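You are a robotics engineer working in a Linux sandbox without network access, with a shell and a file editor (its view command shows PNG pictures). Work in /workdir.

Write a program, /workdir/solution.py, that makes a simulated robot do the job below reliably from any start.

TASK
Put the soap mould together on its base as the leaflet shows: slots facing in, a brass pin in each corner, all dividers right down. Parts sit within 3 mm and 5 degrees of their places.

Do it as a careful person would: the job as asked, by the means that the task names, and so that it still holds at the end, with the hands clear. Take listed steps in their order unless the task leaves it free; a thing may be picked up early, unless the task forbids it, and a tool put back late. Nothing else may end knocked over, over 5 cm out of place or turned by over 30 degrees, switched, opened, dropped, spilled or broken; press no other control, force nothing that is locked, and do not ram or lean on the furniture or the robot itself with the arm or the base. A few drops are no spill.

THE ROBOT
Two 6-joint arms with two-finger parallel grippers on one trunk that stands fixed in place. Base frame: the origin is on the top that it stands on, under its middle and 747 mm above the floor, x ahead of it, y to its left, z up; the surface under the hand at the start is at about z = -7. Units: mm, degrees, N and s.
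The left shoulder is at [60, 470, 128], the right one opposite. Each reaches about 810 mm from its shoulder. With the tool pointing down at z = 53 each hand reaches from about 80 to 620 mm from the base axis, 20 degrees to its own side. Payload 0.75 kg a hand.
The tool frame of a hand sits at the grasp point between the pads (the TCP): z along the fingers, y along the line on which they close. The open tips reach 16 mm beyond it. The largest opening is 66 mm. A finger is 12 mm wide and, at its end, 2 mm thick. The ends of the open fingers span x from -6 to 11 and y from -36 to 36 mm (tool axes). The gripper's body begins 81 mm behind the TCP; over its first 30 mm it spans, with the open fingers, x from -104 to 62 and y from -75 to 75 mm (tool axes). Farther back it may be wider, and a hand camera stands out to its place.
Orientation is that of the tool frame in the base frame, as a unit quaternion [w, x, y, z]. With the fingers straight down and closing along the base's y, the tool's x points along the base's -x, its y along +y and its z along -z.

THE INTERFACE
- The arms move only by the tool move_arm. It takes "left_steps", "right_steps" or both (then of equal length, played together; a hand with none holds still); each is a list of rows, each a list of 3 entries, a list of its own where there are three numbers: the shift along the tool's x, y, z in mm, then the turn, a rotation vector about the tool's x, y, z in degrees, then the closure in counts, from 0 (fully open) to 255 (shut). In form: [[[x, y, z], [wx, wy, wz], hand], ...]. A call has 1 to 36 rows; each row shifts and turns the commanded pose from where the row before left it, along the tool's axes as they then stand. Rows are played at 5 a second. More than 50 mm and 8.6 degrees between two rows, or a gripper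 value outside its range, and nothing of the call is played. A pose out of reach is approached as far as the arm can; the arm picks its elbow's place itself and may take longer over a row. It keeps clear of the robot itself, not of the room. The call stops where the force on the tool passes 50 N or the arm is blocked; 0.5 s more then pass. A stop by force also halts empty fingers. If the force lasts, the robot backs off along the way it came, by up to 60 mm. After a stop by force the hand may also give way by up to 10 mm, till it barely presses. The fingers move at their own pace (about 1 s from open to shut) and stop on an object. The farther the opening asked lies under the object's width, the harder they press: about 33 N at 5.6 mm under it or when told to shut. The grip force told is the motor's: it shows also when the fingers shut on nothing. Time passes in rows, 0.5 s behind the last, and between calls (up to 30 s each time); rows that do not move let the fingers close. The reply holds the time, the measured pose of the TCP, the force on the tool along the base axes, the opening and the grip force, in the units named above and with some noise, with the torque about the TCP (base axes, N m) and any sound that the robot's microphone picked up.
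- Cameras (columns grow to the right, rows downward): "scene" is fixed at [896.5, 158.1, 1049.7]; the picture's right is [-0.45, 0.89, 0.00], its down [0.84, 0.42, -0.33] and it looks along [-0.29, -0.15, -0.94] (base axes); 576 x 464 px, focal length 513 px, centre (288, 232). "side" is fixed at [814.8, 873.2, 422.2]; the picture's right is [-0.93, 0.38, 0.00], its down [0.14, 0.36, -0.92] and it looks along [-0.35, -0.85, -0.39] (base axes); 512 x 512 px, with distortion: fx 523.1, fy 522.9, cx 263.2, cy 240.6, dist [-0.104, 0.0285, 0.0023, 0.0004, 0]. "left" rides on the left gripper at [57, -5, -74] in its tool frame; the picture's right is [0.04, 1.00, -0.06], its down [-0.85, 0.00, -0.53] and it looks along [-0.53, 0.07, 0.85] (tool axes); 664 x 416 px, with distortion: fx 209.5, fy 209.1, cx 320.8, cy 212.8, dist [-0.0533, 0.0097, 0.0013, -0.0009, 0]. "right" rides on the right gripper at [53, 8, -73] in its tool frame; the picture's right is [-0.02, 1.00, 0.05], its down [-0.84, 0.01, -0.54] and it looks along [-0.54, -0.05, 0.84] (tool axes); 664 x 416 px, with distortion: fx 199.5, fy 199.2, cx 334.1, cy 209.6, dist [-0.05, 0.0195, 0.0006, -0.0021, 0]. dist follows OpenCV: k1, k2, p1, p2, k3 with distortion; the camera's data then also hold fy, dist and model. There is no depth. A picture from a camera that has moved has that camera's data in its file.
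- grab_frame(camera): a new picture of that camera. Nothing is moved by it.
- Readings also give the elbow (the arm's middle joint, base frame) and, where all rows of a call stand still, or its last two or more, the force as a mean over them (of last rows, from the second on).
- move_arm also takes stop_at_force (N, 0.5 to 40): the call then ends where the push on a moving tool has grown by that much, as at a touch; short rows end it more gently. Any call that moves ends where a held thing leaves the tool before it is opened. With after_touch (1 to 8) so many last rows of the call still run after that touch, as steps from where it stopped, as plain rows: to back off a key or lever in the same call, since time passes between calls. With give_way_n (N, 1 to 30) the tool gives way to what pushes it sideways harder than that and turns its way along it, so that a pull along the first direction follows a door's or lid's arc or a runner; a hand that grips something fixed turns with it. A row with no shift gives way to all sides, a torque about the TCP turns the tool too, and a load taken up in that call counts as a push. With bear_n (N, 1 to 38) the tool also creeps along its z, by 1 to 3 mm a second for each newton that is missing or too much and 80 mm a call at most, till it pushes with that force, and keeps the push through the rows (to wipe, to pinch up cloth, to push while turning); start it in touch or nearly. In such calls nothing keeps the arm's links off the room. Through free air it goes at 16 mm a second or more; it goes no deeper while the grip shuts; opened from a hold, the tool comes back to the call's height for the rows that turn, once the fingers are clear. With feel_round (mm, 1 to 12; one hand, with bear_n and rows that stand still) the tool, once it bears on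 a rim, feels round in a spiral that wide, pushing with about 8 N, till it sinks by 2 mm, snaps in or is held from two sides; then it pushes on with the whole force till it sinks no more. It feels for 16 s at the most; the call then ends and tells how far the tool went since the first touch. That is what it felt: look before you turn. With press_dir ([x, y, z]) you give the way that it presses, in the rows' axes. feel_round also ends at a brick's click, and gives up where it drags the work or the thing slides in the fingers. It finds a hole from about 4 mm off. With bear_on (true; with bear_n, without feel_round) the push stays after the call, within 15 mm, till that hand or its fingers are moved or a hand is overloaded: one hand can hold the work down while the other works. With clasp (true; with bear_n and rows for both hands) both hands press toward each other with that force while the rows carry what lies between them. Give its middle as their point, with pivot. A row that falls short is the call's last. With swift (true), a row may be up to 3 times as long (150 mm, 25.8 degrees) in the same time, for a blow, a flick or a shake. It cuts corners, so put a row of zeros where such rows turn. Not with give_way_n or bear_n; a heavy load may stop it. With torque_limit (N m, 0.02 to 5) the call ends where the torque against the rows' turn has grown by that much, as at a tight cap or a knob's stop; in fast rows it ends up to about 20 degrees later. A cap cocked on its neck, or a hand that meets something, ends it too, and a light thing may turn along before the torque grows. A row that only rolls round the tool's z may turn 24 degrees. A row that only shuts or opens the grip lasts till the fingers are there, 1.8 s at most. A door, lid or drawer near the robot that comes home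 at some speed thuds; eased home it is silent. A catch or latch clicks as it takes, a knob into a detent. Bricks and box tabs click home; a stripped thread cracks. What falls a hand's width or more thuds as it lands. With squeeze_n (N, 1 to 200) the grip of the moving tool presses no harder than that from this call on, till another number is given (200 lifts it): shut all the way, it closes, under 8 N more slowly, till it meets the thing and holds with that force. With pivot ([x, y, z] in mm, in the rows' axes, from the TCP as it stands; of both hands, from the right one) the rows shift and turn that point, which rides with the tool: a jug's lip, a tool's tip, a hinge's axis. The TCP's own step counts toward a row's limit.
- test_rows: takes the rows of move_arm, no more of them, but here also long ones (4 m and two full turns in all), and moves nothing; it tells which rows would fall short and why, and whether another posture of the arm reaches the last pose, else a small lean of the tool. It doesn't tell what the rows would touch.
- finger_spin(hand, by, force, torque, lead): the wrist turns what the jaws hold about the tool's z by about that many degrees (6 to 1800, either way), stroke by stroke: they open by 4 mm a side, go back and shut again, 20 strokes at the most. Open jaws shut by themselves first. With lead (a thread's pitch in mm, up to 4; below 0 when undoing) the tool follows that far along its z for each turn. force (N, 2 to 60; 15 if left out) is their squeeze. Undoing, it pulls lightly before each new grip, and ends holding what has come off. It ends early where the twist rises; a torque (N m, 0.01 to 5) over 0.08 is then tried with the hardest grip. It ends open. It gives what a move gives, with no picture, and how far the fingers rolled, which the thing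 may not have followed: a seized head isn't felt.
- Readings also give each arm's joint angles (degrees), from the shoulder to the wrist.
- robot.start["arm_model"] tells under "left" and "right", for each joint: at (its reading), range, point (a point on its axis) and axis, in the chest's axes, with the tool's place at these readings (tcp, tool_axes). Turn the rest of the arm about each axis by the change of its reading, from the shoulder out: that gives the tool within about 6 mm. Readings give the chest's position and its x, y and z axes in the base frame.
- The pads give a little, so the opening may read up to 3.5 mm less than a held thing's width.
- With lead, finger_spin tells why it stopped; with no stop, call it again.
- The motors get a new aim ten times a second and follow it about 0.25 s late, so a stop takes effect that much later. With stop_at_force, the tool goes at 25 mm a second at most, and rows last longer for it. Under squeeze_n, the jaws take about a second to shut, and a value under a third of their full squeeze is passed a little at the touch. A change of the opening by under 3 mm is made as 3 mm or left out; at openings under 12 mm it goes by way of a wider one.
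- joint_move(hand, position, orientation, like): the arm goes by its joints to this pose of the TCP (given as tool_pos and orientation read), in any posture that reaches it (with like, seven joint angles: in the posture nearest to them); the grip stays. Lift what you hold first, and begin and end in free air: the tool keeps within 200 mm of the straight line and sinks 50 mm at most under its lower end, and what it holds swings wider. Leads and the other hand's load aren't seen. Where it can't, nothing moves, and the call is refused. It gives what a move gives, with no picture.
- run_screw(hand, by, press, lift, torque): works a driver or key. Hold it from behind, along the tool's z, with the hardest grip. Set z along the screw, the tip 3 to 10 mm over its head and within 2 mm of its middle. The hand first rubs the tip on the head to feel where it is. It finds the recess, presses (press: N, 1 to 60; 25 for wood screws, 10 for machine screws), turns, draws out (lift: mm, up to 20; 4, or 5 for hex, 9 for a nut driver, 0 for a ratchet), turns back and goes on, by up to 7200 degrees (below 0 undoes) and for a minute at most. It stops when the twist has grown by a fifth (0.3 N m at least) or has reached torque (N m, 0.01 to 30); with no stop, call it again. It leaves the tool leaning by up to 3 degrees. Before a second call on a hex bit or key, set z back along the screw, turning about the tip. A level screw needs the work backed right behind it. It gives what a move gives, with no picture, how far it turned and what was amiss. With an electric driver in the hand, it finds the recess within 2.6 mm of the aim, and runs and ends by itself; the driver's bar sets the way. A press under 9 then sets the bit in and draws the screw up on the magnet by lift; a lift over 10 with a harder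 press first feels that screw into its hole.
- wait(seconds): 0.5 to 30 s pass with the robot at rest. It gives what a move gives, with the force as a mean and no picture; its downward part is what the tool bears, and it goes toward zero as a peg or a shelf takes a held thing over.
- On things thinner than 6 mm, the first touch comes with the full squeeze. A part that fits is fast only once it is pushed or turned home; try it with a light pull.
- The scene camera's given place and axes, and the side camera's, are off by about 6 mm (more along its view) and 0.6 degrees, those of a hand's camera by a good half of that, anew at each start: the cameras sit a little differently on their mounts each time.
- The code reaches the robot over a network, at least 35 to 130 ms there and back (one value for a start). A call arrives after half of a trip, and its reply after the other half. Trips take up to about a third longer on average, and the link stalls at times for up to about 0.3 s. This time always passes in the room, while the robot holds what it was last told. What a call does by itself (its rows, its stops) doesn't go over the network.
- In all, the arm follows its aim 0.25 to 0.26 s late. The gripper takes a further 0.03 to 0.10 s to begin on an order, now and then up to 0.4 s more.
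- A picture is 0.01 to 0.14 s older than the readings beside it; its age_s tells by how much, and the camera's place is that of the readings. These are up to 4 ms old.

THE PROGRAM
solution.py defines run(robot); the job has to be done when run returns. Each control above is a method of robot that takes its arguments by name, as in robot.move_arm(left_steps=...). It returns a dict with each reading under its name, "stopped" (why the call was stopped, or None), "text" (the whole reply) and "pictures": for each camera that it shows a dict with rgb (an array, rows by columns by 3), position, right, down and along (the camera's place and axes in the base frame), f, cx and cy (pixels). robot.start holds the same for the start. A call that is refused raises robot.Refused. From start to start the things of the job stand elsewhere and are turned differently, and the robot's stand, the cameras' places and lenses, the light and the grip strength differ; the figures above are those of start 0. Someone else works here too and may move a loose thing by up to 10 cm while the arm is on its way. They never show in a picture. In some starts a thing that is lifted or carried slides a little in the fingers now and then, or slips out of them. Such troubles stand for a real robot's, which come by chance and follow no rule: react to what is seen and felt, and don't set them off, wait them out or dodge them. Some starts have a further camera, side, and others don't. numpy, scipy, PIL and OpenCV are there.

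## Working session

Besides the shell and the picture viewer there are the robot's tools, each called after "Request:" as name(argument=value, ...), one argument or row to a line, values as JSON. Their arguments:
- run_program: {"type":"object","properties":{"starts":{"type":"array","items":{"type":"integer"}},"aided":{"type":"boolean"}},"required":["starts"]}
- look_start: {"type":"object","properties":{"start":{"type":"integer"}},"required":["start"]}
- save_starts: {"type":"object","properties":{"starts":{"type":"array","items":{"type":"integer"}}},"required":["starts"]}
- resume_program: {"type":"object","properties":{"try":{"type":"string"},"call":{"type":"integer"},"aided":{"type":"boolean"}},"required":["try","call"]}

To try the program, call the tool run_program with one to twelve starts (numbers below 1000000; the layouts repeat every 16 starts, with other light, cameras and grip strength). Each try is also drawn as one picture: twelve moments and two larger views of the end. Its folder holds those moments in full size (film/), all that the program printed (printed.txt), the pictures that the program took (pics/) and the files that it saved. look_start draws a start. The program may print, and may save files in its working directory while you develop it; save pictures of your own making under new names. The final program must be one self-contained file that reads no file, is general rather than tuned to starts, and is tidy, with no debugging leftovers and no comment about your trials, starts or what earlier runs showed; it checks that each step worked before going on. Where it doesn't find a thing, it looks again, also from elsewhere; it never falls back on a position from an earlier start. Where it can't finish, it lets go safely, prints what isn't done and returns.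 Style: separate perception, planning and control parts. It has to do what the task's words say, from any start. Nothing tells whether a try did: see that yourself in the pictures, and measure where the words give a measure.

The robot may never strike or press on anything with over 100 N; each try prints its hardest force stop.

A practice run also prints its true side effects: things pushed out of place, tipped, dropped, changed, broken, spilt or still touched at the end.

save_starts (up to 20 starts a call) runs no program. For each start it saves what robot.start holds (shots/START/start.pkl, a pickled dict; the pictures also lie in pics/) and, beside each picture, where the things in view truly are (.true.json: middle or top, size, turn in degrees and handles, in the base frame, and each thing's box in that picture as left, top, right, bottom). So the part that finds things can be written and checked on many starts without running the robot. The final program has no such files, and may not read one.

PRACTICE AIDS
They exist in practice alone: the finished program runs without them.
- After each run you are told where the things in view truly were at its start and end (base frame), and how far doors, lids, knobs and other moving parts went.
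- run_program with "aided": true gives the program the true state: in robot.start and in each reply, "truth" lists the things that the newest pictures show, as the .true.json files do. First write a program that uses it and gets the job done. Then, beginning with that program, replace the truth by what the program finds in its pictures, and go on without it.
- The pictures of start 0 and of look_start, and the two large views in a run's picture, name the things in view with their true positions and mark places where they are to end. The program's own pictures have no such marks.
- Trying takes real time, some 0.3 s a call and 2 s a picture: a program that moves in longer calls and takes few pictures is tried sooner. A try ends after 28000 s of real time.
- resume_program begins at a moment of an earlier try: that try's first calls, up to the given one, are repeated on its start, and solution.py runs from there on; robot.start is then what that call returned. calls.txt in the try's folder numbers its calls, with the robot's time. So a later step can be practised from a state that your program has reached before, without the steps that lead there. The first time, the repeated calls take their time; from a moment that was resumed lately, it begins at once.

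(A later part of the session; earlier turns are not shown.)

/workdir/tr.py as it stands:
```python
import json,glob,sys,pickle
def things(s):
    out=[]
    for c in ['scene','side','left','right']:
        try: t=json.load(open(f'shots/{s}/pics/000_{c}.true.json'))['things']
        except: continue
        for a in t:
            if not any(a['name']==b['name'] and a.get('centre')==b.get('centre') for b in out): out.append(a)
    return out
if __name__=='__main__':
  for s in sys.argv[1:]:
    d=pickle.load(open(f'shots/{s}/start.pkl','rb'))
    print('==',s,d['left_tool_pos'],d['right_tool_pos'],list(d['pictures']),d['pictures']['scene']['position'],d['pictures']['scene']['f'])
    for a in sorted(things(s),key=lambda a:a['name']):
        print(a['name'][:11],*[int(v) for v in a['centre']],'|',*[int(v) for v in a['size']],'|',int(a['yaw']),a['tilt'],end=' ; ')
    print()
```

View /workdir/v/a.png

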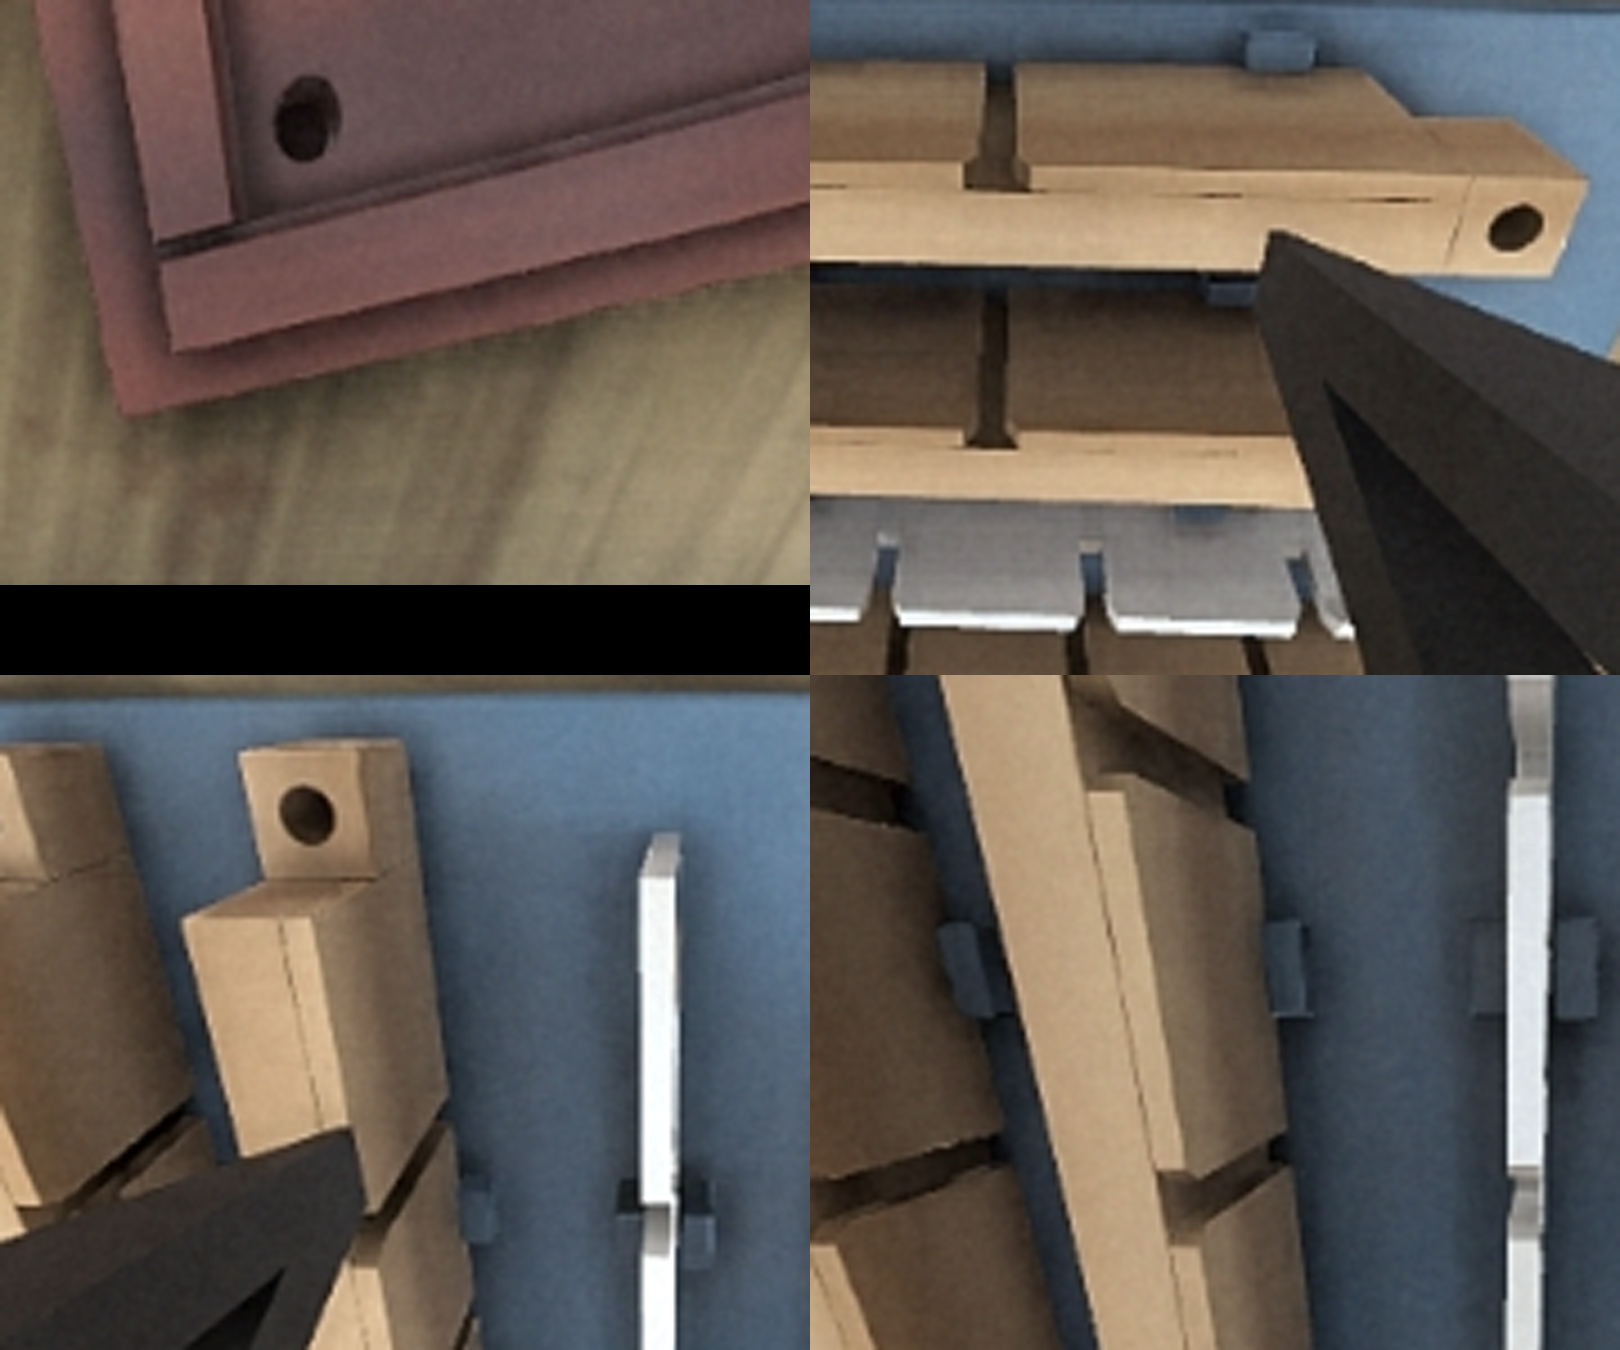

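```bash
cd /workdir && mkdir -p dev && cat > dev/kin.py <<'E'
import numpy as np
from scipy.spatial.transform import Rotation as Ro
L1,L2,L3=305.94,300.0,199.7; OFF=np.arctan2(60,300)
def Rz(a): c,s=np.cos(a),np.sin(a); return np.array([[c,-s,0],[s,c,0],[0,0,1]])
def Ry(a): c,s=np.cos(a),np.sin(a); return np.array([[c,0,s],[0,1,0],[-s,0,c]])
def Rx(a): c,s=np.cos(a),np.sin(a); return np.array([[1,0,0],[0,c,-s],[0,s,c]])
SH={'left':np.array([60,470,127.9]),'right':np.array([60,-470,127.9])}
SG={'left':np.array([-1,1,1,-1,1,-1.]),'right':np.ones(6)}
def fk(h,q):
    q=np.radians(q); A=Rz(q[0]); e=SH[h]+A@Ry(q[1]+OFF)[:,2]*L1; F=A@Ry(q[1]+q[2]); w=e+F[:,2]*L2
    R=F@Rz(q[3])@Ry(q[4])@Rz(q[5]); T=np.eye(4); T[:3,:3]=R; T[:3,3]=w+R[:,2]*L3; return T
def ik(h,T):
    w=T[:3,3]-T[:3,2]*L3-SH[h]; q1=np.arctan2(w[1],w[0]); d=np.linalg.norm(w)
    b=np.arccos(np.clip((d*d-L1*L1-L2*L2)/(2*L1*L2),-1,1)); a=np.arctan2(np.hypot(w[0],w[1]),w[2])-np.arctan2(L2*np.sin(b),L1+L2*np.cos(b))
    q2=a-OFF; q3=b+OFF; M=(Rz(q1)@Ry(q2+q3)).T@T[:3,:3]
    return np.degrees([q1,q2,q3,np.arctan2(M[1,2],M[0,2]),np.arccos(M[2,2]),np.arctan2(M[2,1],-M[2,0])])
def pose(r,h):
    q=r[h+'_orientation']; T=np.eye(4); T[:3,:3]=Ro.from_quat([q[1],q[2],q[3],q[0]]).as_matrix(); T[:3,3]=r[h+'_tool_pos']; return T
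def jread(r,h): return np.delete(np.array(r[h+'_joint angles']),2)*SG[h]
def jac(h,q):
    T=fk(h,q); J=np.zeros((6,6))
    for i in range(6):
        d=np.array(q,float); d[i]+=1e-4; U=fk(h,d); J[:3,i]=(U[:3,3]-T[:3,3])/1e-4; J[3:,i]=Ro.from_matrix(U[:3,:3]@T[:3,:3].T).as_rotvec(degrees=True)/1e-4
    return J
def joints(r,h):
    q=jread(r,h); T=pose(r,h); U=fk(h,q); J=jac(h,q)
    e=np.r_[T[:3,3]-U[:3,3],Ro.from_matrix(T[:3,:3]@U[:3,:3].T).as_rotvec(degrees=True)]
    W=1/np.array([.06]*3+[.04]*3)
    return q+np.linalg.lstsq(np.vstack([J*W[:,None],np.eye(6)/.03]),np.r_[e*W,np.zeros(6)],rcond=None)[0]
def down(x,y,z,yaw=0,pitch=0):
    T=np.eye(4); T[:3,:3]=Rz(np.radians(yaw))@Ry(np.radians(-pitch))@np.diag([-1,1,-1.]); T[:3,3]=x,y,z; return T
def row(A,B,g):
    D=np.linalg.inv(A)@B
    return [[float(v) for v in D[:3,3]],[float(v) for v in Ro.from_matrix(D[:3,:3]).as_rotvec(degrees=True)],g]
E
cat > solution.py <<'E'
import sys; sys.path.insert(0,'/workdir/dev')
from kin import *
import pickle,time
def run(robot):
    H=['left','right']
    qc={h:joints(robot.start,h) for h in H}; log=[]; g={'left':0,'right':0}; st={}
    def mv(tg,n=None,hold=0,tag='',**k):
        if n is None:
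            n=1
            for h in tg:
                r_=row(fk(h,qc[h]),fk(h,tg[h]),0); n=max(n,int(np.linalg.norm(r_[0])/25)+1,int(np.linalg.norm(r_[1])/6)+1,int(np.abs(tg[h]-qc[h]).max()/6)+1)
        a={}
        for h in tg:
            P=[fk(h,qc[h]+(tg[h]-qc[h])*min(1,i/n)) for i in range(n+1+hold)]
            a[h+'_steps']=[row(P[i],P[i+1],g[h]) for i in range(n+hold)]; qc[h]=np.array(tg[h])
        t=time.time(); r=robot.move_arm(**a,**k); st['r']=r
        log.append(dict(tag=tag,qc=dict(qc),r={k:v for k,v in r.items() if k not in('truth','pictures')},dt=time.time()-t,n=n+hold))
    def pic(c):
        p=robot.grab_frame(camera=c); log[-1].setdefault('pics',{})[c]=p['pictures'][c]; log[-1]['truth']=p.get('truth')
    for ip,(a,b) in enumerate([(down(450,300,190,0),down(480,-300,150,19)),(down(520,100,150,-40,30),down(500,-120,150,100,-10))]):
        q0={'left':ik('left',a),'right':ik('right',b)}
        mv(q0,hold=2,tag='go'); pic('left');pic('right')
        amp=np.array([.1,.3,.2,.2,.2,.2]); sg=np.array([1,-1,1,1,1,1]) if ip else np.ones(6)
        for i,k in enumerate(list(range(1,9))+list(range(7,-9,-1))+list(range(-7,9))):
            mv({h:q0[h]+amp*k*sg for h in H},n=1,tag=f'tri{ip}')
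            if i%8==7: pic('left');pic('right')
        for k in [-8,8,0,-8,0]:
            mv({h:q0[h]+amp*k*sg for h in H},n=3,tag=f'step{ip}')
            for j in range(2): mv({h:qc[h] for h in H},n=1,tag=f'step{ip}')
    mv({'left':ik('left',down(450,300,190,0))},hold=2,tag='go')
    c,s=np.cos(np.radians(31)),np.sin(np.radians(31))
    def B(x,y): return 542+c*x-s*y,-18+s*x+c*y
    for T in [down(*B(-60,0),130,31,25),down(*B(-80,-40),70,31,15),down(*B(-80,-40),70,121,0),down(*B(-80,-40),90,200,-20),down(*B(-80,-40),70,121,0),down(*B(-110,-10),70,31,10)]:
        mv({'right':ik('right',T)},hold=2,tag='go'); pic('right')
    g['right']=255
    mv({'right':qc['right']},n=6,tag='shut');pic('right');pic('left')
    for z in [55,50,45,40,35,30]:
        mv({'right':ik('right',down(*B(-110,-10),z,31,10))},n=2,tag='press')
    pic('right')
    for x in range(-120,-200,-10):
        mv({'right':ik('right',down(*B(x,-10),30,31,10))},n=2,tag='drag')
    pic('right');pic('scene')
    mv({'right':ik('right',down(*B(-170,-10),100,31,10))},tag='up');pic('right')
    pickle.dump(log,open('log.pkl','wb'))
E
python3 -c "
import sys; sys.path.insert(0,'dev')
from kin import *
import pickle
np.set_printoptions(precision=2,suppress=True)
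for c,r,p in pickle.load(open('runs/004_start0/log.pkl','rb'))[::2]:
    print(c,ik(c,pose(r,c))-jread(r,c),joints(r,c)-jread(r,c))
"
```

```text
left [ 0.   -0.11  0.12  0.09 -0.04 -0.03] [ 0.03 -0.06  0.05  0.04  0.04  0.  ]
left [-0.01 -0.14  0.24 -0.06 -0.1  -0.12] [-0.02 -0.04  0.07 -0.04  0.06 -0.05]
left [ 0.04 -0.14  0.19  0.02 -0.14 -0.07] [ 0.05 -0.06  0.05  0.01  0.02 -0.02]
left [ 0.02 -0.18  0.21 -0.05 -0.14  0.08] [-0.   -0.08  0.07 -0.01  0.03  0.02]
right [ 0.05 -0.11  0.08  0.01  0.01  0.1 ] [ 0.05 -0.06 -0.01  0.01  0.05  0.04]
right [ 0.02  0.49 -1.06 -0.    0.61  0.05] [ 0.02 -0.04 -0.01  0.    0.02  0.02]
right [ 0.02 -0.99  2.03  0.03 -1.04  0.15] [0.03 0.02 0.02 0.01 0.02 0.05]
right [-0.03 -0.12  0.18  0.08 -0.14  0.1 ] [-0.01 -0.04  0.04  0.05  0.02  0.05]
right [-0.01  0.02 -0.03  0.05  0.15 -0.01] [ 0.   -0.01  0.04  0.02  0.06  0.  ]
right [-0.   -0.12  0.14  0.04 -0.03  0.05] [ 0.   -0.06  0.06  0.03  0.05  0.02]
```

Request:
run_program(
  starts=[0],
  aided=true,
)

```text
start 0: the program ran to its end; ended at 144 s after 171 calls; force stops 0; side effects: none; picture: runs/005_start0/film.png
truly, at the start (base frame, mm): soap mould base middle [542.0, -18.0, 15.0], turned 31.0 degrees; long mould wall middle [552.0, -437.0, 31.0], turned 19.0 degrees; short mould wall middle [502.0, -291.0, 31.0], turned 19.0 degrees; long mould wall middle [535.0, -388.0, 31.0], turned 19.0 degrees; short mould wall middle [486.0, -242.0, 31.0], turned 19.0 degrees; long divider middle [519.0, -339.0, 28.0], turned 19.0 degrees; cross divider middle [324.0, 297.0, 38.0], turned -87.0 degrees; brass corner pin middle [607.0, 225.0, 7.0], turned -20.0 degrees; cross divider middle [390.0, 293.0, 38.0], turned -86.0 degrees; brass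 corner pin middle [553.0, 277.0, 44.0], turned 94.0 degrees; cross divider middle [438.0, 296.0, 38.0], turned -86.0 degrees; brass corner pin middle [549.0, 331.0, 44.0], turned 94.0 degrees; cross divider middle [487.0, 300.0, 38.0], turned -86.0 degrees; brass corner pin middle [530.0, 451.0, 0.0], turned 97.0 degrees; soap mould leaflet middle [203.0, -33.0, 126.0], turned 104.0 degrees; divider board middle [449.0, 297.0, 15.0], turned 94.0 degrees
truly, at the end (base frame, mm): soap mould base middle [502.0, -44.0, 15.0], turned 30.0 degrees; long mould wall middle [552.0, -437.0, 31.0], turned 19.0 degrees; short mould wall middle [502.0, -291.0, 31.0], turned 19.0 degrees; long mould wall middle [535.0, -388.0, 31.0], turned 19.0 degrees; short mould wall middle [486.0, -242.0, 31.0], turned 19.0 degrees; long divider middle [519.0, -339.0, 28.0], turned 19.0 degrees; cross divider middle [324.0, 297.0, 38.0], turned -87.0 degrees; brass corner pin middle [607.0, 225.0, 7.0], turned -20.0 degrees; cross divider middle [390.0, 293.0, 38.0], turned -86.0 degrees; brass corner pin middle [553.0, 277.0, 44.0], turned 94.0 degrees; cross divider middle [438.0, 296.0, 38.0], turned -86.0 degrees; brass corner pin middle [549.0, 331.0, 44.0], turned 94.0 degrees; cross divider middle [487.0, 300.0, 38.0], turned -86.0 degrees; brass corner pin middle [530.0, 451.0, 0.0], turned 97.0 degrees; divider board middle [449.0, 297.0, 15.0], turned 94.0 degrees; soap mould leaflet middle [201.0, -31.0, 126.0], turned 104.0 degrees
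```

```bash
cd /workdir && python3 -c "import matplotlib; print(matplotlib.__version__)"; pip list 2>/dev/null | tr -s ' ' | tr '\n' ';'; which gcc g++ cc; cat > dev/plot.py <<'E'
import cv2,numpy as np
COL=[(200,0,0),(0,0,220),(0,150,0),(0,140,220),(180,0,180),(120,120,0),(0,0,0)]
def panel(series,title='',W=280,H=240,line=True):
    im=np.full((H,W,3),255,np.uint8); X=np.concatenate([s[0] for s in series]);Y=np.concatenate([s[1] for s in series])
    x0,x1,y0,y1=X.min(),X.max()+1e-9,Y.min(),Y.max()+1e-9
    f=lambda x,y:(int(10+(x-x0)/(x1-x0)*(W-20)),int(H-20-(y-y0)/(y1-y0)*(H-40)))
    if y0<0<y1: cv2.line(im,f(x0,0),f(x1,0),(200,200,200))
    if x0<0<x1: cv2.line(im,f(0,y0),f(0,y1),(200,200,200))
    for k,(x,y) in enumerate(series):
        P=[f(a,b) for a,b in zip(x,y)]
        for i,p in enumerate(P):
            cv2.circle(im,p,2,COL[k%7],-1)
            if i and line: cv2.line(im,P[i-1],p,COL[k%7])
    cv2.putText(im,f'{title} y[{y0:.2f},{y1:.2f}]',(3,12),0,.42,(0,0,0)); cv2.putText(im,f'x[{x0:.2f},{x1:.2f}]',(3,H-4),0,.42,(0,0,0)); cv2.rectangle(im,(0,0),(W-1,H-1),(0,0,0))
    return im
def grid(ps,cols,out):
    while len(ps)%cols: ps.append(ps[0]*0)
    cv2.imwrite(out,np.vstack([np.hstack(ps[i:i+cols]) for i in range(0,len(ps),cols)]))
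E
python3 -c "
import sys; sys.path.insert(0,'dev')
from kin import *
from plot import *
import pickle
np.set_printoptions(precision=2,suppress=True,linewidth=200)
L=pickle.load(open('runs/005_start0/log.pkl','rb'))
ps=[]
for ip in (0,1):
  for h in ('left','right'):
    E=[e for e in L if e['tag']==f'tri{ip}']; S=[e for e in L if e['tag']==f'step{ip}']
    C=np.array([e['qc'][h] for e in E]);Q=np.array([joints(e['r'],h) for e in E]); m=(C.max(0)+C.min(0))/2
    C2=np.array([e['qc'][h] for e in S]);Q2=np.array([joints(e['r'],h) for e in S])
    for j in range(6): ps.append(panel([(C[:,j]-m[j],Q[:,j]-m[j]),(C2[:,j]-m[j],Q2[:,j]-m[j])],f'{h}{ip} j{j+1}'))
grid(ps,6,'v/a.png')
for e in L[-24:]:
    h='right';print(e['tag'],fk(h,e['qc'][h])[:3,3],e['r'][h+'_tool_pos'],joints(e['r'],h)-e['qc'][h],e['r'][h+'_ft_force'],round(e['dt'],1),e['n'])
"
```

```text
step1 [ 490.51 -128.4   145.22] [491.2, -129.6, 129.4] [-0.18 -1.45  6.19  0.34 -3.2   0.18] [5.4, 4.9, 0.2] 0.6 1
go [ 490.51 -128.4   145.22] [491.2, -129.6, 129.3] [-0.17 -1.58  6.46  0.34 -3.34  0.19] [5.8, 4.4, 0.1] 1.9 11
go [490.57 -48.9  130.  ] [490.8, -50.2, 114.3] [-0.19  1.52 -0.12  0.32  0.3  -0.49] [7.3, 7.6, 1.1] 2.6 16
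go [494.03 -93.49  70.  ] [495.3, -90.2, 78.5] [ 0.15 -0.43 -0.71  0.03  0.13 -0.02] [1.5, 1.4, 2.3] 1.0 5
go [494.03 -93.49  70.  ] [492.2, -91.3, 72.9] [ 0.31 -0.3   0.03 -0.08  0.02  0.49] [-10.0, -8.3, -2.0] 2.6 18
go [494.03 -93.49  90.  ] [493.7, -94.0, 74.9] [-0.1   1.65 -0.26  0.3   0.08  0.31] [6.5, 5.5, 0.3] 2.5 16
go [494.03 -93.49  70.  ] [491.9, -91.9, 73.2] [ 0.25 -0.53  0.4   0.02 -0.09 -0.06] [-10.2, -9.1, -3.1] 2.5 16
go [452.86 -83.23  70.  ] [451.5, -83.8, 56.0] [ 0.02  1.5  -0.08  0.12 -0.02  0.04] [5.2, 6.2, -1.1] 2.7 18
shut [452.86 -83.23  70.  ] [451.1, -83.4, 56.0] [ 0.02  1.51 -0.1   0.31  0.01  0.01] [2.4, 2.1, -1.3] 1.5 6
press [452.86 -83.23  55.  ] [451.9, -82.4, 52.0] [ 0.01  0.52 -0.38  0.37  0.34 -0.05] [5.1, 4.7, 6.3] 0.8 2
press [452.86 -83.23  50.  ] [452.4, -81.9, 52.1] [ 0.02  0.04 -0.5   0.36  0.48 -0.13] [2.6, 3.3, 8.9] 0.9 2
press [452.86 -83.23  45.  ] [453.5, -81.0, 51.7] [ 0.02 -0.24 -0.86  0.29  0.71 -0.15] [2.1, 2.7, 9.9] 1.0 2
press [452.86 -83.23  40.  ] [454.3, -80.2, 51.8] [ 0.02 -0.74 -0.91  0.31  0.69 -0.24] [0.1, 0.6, 14.0] 1.0 2
press [452.86 -83.23  35.  ] [454.6, -79.8, 52.0] [ 0.05 -1.27 -0.93  0.24  0.79 -0.08] [-0.7, -0.1, 16.4] 1.3 2
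press [452.86 -83.23  30.  ] [455.6, -78.9, 52.3] [ 0.05 -1.73 -1.08  0.22  0.87 -0.12] [-2.0, -2.7, 17.6] 1.2 2
drag [444.29 -88.38  30.  ] [453.4, -80.5, 52.3] [-0.12 -1.26 -1.77  0.03 -0.33 -0.07] [10.1, 8.6, 13.5] 1.3 2
drag [435.72 -93.53  30.  ] [445.2, -86.9, 51.2] [-0.21 -1.33 -1.51 -0.08 -0.44 -0.14] [10.0, 7.6, 14.2] 1.3 2
drag [427.15 -98.68  30.  ] [437.0, -93.5, 46.8] [-0.34 -1.   -1.3  -0.16 -0.59 -0.02] [12.1, 9.1, 11.1] 1.3 2
drag [ 418.58 -103.83   30.  ] [430.1, -98.3, 46.9] [-0.46 -0.9  -1.5  -0.16 -0.71  0.02] [13.2, 10.1, 11.2] 1.4 2
drag [ 410.   -108.98   30.  ] [421.7, -103.7, 46.8] [-0.52 -0.93 -1.48 -0.12 -0.65 -0.11] [13.4, 10.7, 11.0] 1.4 2
drag [ 401.43 -114.13   30.  ] [414.1, -109.0, 46.7] [-0.59 -0.9  -1.55 -0.26 -0.67 -0.09] [14.4, 10.1, 8.6] 1.4 2
drag [ 392.86 -119.28   30.  ] [404.8, -114.0, 47.0] [-0.54 -1.   -1.5  -0.24 -0.54 -0.07] [12.8, 9.6, 10.3] 1.5 2
drag [ 384.29 -124.43   30.  ] [396.8, -119.0, 46.8] [-0.6  -1.02 -1.46 -0.27 -0.69 -0.09] [13.9, 9.3, 11.1] 1.3 2
up [ 401.43 -114.13  100.  ] [396.1, -116.4, 85.7] [ 0.31  0.82  1.37 -0.09 -0.61  0.36] [-1.0, -0.4, -3.5] 1.3 3Traceback (most recent call last):
  File "<string>", line 1, in <module>
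    import matplotlib; print(matplotlib.__version__)
    ^^^^^^^^^^^^^^^^^
ModuleNotFoundError: No module named 'matplotlib'
which: no gcc in (/usr/local/sbin:/usr/local/bin:/usr/sbin:/usr/bin:/sbin:/bin)
which: no g++ in (/usr/local/sbin:/usr/local/bin:/usr/sbin:/usr/bin:/sbin:/bin)
which: no cc in (/usr/local/sbin:/usr/local/bin:/usr/sbin:/usr/bin:/sbin:/bin)
```

View /workdir/v/a.png

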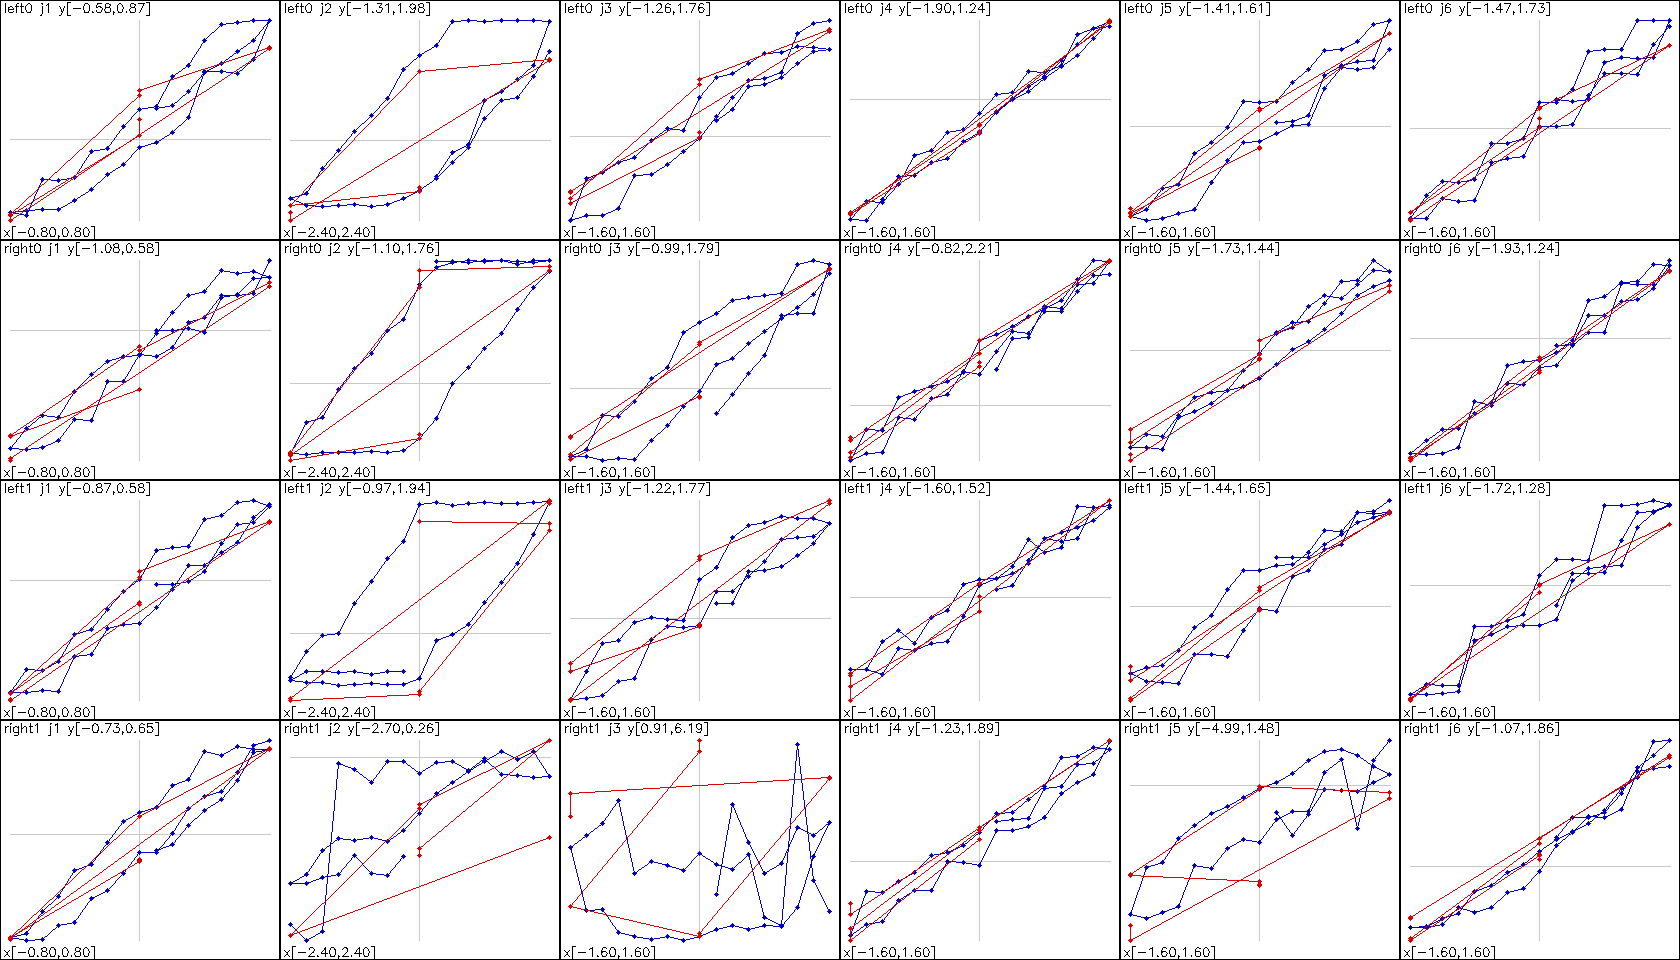

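Request:
save_starts(
  starts=[16,17,18,19,20,21,22,23,24,25,26,27,28,29,30,31,32,33,34,35],
)

```text
shots/16: start.pkl, pics/000_scene.true.json, pics/000_right.true.json, pics/000_left.true.json, pics/000_side.true.json
shots/17: start.pkl, pics/000_scene.true.json, pics/000_right.true.json, pics/000_left.true.json, pics/000_side.true.json
shots/18: start.pkl, pics/000_scene.true.json, pics/000_right.true.json, pics/000_left.true.json, pics/000_side.true.json
shots/19: start.pkl, pics/000_scene.true.json, pics/000_right.true.json, pics/000_left.true.json, pics/000_side.true.json
shots/20: start.pkl, pics/000_scene.true.json, pics/000_right.true.json, pics/000_left.true.json, pics/000_side.true.json
shots/21: start.pkl, pics/000_scene.true.json, pics/000_right.true.json, pics/000_left.true.json, pics/000_side.true.json
shots/22: start.pkl, pics/000_scene.true.json, pics/000_right.true.json, pics/000_left.true.json, pics/000_side.true.json
shots/23: start.pkl, pics/000_scene.true.json, pics/000_right.true.json, pics/000_left.true.json, pics/000_side.true.json
shots/24: start.pkl, pics/000_scene.true.json, pics/000_right.true.json, pics/000_left.true.json, pics/000_side.true.json
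shots/25: start.pkl, pics/000_scene.true.json, pics/000_right.true.json, pics/000_left.true.json, pics/000_side.true.json
shots/26: start.pkl, pics/000_scene.true.json, pics/000_right.true.json, pics/000_left.true.json, pics/000_side.true.json
shots/27: start.pkl, pics/000_scene.true.json, pics/000_right.true.json, pics/000_left.true.json, pics/000_side.true.json
shots/28: start.pkl, pics/000_scene.true.json, pics/000_right.true.json, pics/000_left.true.json, pics/000_side.true.json
shots/29: start.pkl, pics/000_scene.true.json, pics/000_right.true.json, pics/000_left.true.json, pics/000_side.true.json
shots/30: start.pkl, pics/000_scene.true.json, pics/000_right.true.json, pics/000_left.true.json, pics/000_side.true.json
shots/31: start.pkl, pics/000_scene.true.json, pics/000_right.true.json, pics/000_left.true.json, pics/000_side.true.json
shots/32: start.pkl, pics/000_scene.true.json, pics/000_right.true.json, pics/000_left.true.json, pics/000_side.true.json
shots/33: start.pkl, pics/000_scene.true.json, pics/000_right.true.json, pics/000_left.true.json, pics/000_side.true.json
shots/34: start.pkl, pics/000_scene.true.json, pics/000_right.true.json, pics/000_left.true.json, pics/000_side.true.json
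shots/35: start.pkl, pics/000_scene.true.json, pics/000_right.true.json, pics/000_left.true.json, pics/000_side.true.json
```

Request:
save_starts(
  starts=[36,37,38,39,40,41,42,43,44,45,46,47,48,49,50,51,52,53,54,55],
)

```text
shots/36: start.pkl, pics/000_scene.true.json, pics/000_right.true.json, pics/000_left.true.json, pics/000_side.true.json
shots/37: start.pkl, pics/000_scene.true.json, pics/000_right.true.json, pics/000_left.true.json, pics/000_side.true.json
shots/38: start.pkl, pics/000_scene.true.json, pics/000_right.true.json, pics/000_left.true.json, pics/000_side.true.json
shots/39: start.pkl, pics/000_scene.true.json, pics/000_right.true.json, pics/000_left.true.json, pics/000_side.true.json
shots/40: start.pkl, pics/000_scene.true.json, pics/000_right.true.json, pics/000_left.true.json, pics/000_side.true.json
shots/41: start.pkl, pics/000_scene.true.json, pics/000_right.true.json, pics/000_left.true.json, pics/000_side.true.json
shots/42: start.pkl, pics/000_scene.true.json, pics/000_right.true.json, pics/000_left.true.json, pics/000_side.true.json
shots/43: start.pkl, pics/000_scene.true.json, pics/000_right.true.json, pics/000_left.true.json, pics/000_side.true.json
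shots/44: start.pkl, pics/000_scene.true.json, pics/000_right.true.json, pics/000_left.true.json, pics/000_side.true.json
shots/45: start.pkl, pics/000_scene.true.json, pics/000_right.true.json, pics/000_left.true.json, pics/000_side.true.json
start 46: the simulator could not run this start; take another
shots/47: start.pkl, pics/000_scene.true.json, pics/000_right.true.json, pics/000_left.true.json, pics/000_side.true.json
shots/48: start.pkl, pics/000_scene.true.json, pics/000_right.true.json, pics/000_left.true.json, pics/000_side.true.json
shots/49: start.pkl, pics/000_scene.true.json, pics/000_right.true.json, pics/000_left.true.json, pics/000_side.true.json
shots/50: start.pkl, pics/000_scene.true.json, pics/000_right.true.json, pics/000_left.true.json, pics/000_side.true.json
shots/51: start.pkl, pics/000_scene.true.json, pics/000_right.true.json, pics/000_left.true.json, pics/000_side.true.json
shots/52: start.pkl, pics/000_scene.true.json, pics/000_right.true.json, pics/000_left.true.json, pics/000_side.true.json
shots/53: start.pkl, pics/000_scene.true.json, pics/000_right.true.json, pics/000_left.true.json, pics/000_side.true.json
shots/54: start.pkl, pics/000_scene.true.json, pics/000_right.true.json, pics/000_left.true.json, pics/000_side.true.json
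shots/55: start.pkl, pics/000_scene.true.json, pics/000_right.true.json, pics/000_left.true.json, pics/000_side.true.json
```

```bash
cd /workdir && python3 -c "
from tr import *
import os
S=sorted(map(int,os.listdir('shots')),key=lambda s:(s%16,s))
for s in S:
    T=things(s); d=pickle.load(open(f'shots/{s}/start.pkl','rb'))
    b=[a for a in T if a['name']=='soap mould base'][0]
    print(s,'S' if 'side' in d['pictures'] else '-',*[int(v) for v in b['centre']],int(b['size'][0]),int(b['yaw']),'pins',[(int(a['centre'][0]),int(a['centre'][1]),a['tilt']) for a in T if 'pin' in a['name'] and a['tilt']>10],'tilted',[(a['name'][:7],a['tilt']) for a in T if 'pin' not in a['name'] and a['tilt']>0])
" | tr -d ",'"
```

```text
0 S 542 -18 15 322 31 pins [(607 225 96) (530 451 84)] tilted []
16 S 542 -18 15 322 31 pins [(618 240 84) (518 413 84)] tilted []
32 S 542 -18 15 322 31 pins [(598 223 84) (515 438 84)] tilted []
48 S 542 -18 15 322 31 pins [(621 251 94) (558 417 84)] tilted []
1 S 540 11 18 288 99 pins [(660 245 84) (556 428 84)] tilted []
17 S 540 11 18 288 99 pins [(638 259 84) (543 435 84)] tilted []
33 S 540 11 18 288 99 pins [(627 266 84) (556 430 84)] tilted []
49 S 540 11 18 288 99 pins [(627 267 84) (561 425 84)] tilted []
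2 S 494 -83 21 321 -103 pins [(566 112 77) (618 235 83) (626 300 102)] tilted []
18 S 494 -83 21 321 -103 pins [(566 112 77) (618 235 83) (626 301 101)] tilted []
34 S 494 -83 21 321 -103 pins [(564 111 77) (619 243 83) (629 300 101)] tilted []
50 S 494 -83 21 321 -103 pins [(566 112 77) (618 235 83) (627 302 101)] tilted []
3 S 499 31 10 283 158 pins [(581 269 84)] tilted []
19 S 499 31 10 283 158 pins [(581 270 84)] tilted []
35 S 499 31 10 283 158 pins [(604 269 84)] tilted []
51 S 499 32 10 283 158 pins [(603 273 84)] tilted []
4 S 459 -43 12 311 109 pins [(687 162 81) (556 357 98)] tilted []
20 S 459 -43 12 311 109 pins [(613 166 38) (548 344 105)] tilted []
36 S 459 -43 12 311 109 pins [(666 125 84) (545 341 107)] tilted []
52 S 459 -43 12 311 109 pins [(618 161 39) (552 363 97)] tilted []
5 S 487 46 15 293 7 pins [(538 219 79) (557 334 84) (536 405 74)] tilted [(cross d 6)]
21 S 487 46 15 293 7 pins [(537 214 75) (555 328 84) (564 394 38)] tilted []
37 S 487 46 15 293 7 pins [(540 217 78) (555 327 84) (532 394 80)] tilted [(cross d 6)]
53 S 487 46 15 293 7 pins [(545 219 80) (541 340 84) (539 401 77)] tilted [(cross d 7)]
22 S 507 -58 13 303 60 pins [(646 104 84) (624 351 84)] tilted []
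38 S 507 -58 13 303 60 pins [(642 111 84) (601 324 71)] tilted []
54 S 507 -58 13 303 60 pins [(639 112 84) (638 392 84)] tilted []
7 S 526 68 18 297 -159 pins [(576 271 84) (485 399 84) (493 446 87)] tilted []
23 S 526 68 18 297 -159 pins [(571 278 84) (485 399 84) (493 446 88)] tilted []
39 S 526 68 18 297 -159 pins [(584 236 84) (485 399 84) (493 446 86)] tilted []
55 S 526 68 18 297 -159 pins [(548 259 38) (485 399 84) (493 446 87)] tilted []
8 S 508 128 16 283 156 pins [(598 264 84)] tilted []
24 S 508 128 16 283 156 pins [(558 333 84)] tilted []
40 S 508 128 16 283 156 pins [(574 264 84)] tilted []
9 S 448 0 15 288 87 pins [(701 209 84) (587 290 84)] tilted [(cross d 6)]
25 S 448 0 15 288 87 pins [(677 233 84) (586 280 84)] tilted []
41 S 448 0 15 288 87 pins [(704 217 84) (592 286 84)] tilted []
10 S 500 -178 17 285 -111 pins [(566 136 38)] tilted [(cross d 6)]
26 S 500 -178 17 285 -111 pins [(566 139 39)] tilted [(cross d 7)]
42 S 500 -179 17 285 -111 pins [(566 136 38)] tilted [(cross d 7)]
11 S 495 -72 18 285 0 pins [(645 98 84) (583 265 84)] tilted []
27 S 495 -72 18 285 0 pins [(634 98 98) (611 282 54)] tilted []
43 S 495 -72 18 285 0 pins [(636 100 98) (718 300 84)] tilted []
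12 S 511 98 15 315 3 pins [(585 278 83) (582 448 107)] tilted []
28 S 511 98 15 315 3 pins [(585 278 83) (544 495 84)] tilted []
44 S 511 98 15 315 3 pins [(585 278 83) (544 487 84)] tilted []
13 S 511 -71 16 310 -23 pins [(543 108 84)] tilted []
29 S 511 -71 16 310 -23 pins [(548 114 96)] tilted []
45 S 511 -71 16 310 -23 pins [(545 107 96)] tilted []
30 S 463 3 11 285 0 pins [] tilted []
15 S 492 89 11 310 -179 pins [(565 325 83)] tilted []
31 S 492 89 11 310 -179 pins [(565 324 83)] tilted []
47 S 492 89 11 310 -179 pins [(567 324 84)] tilted []
```

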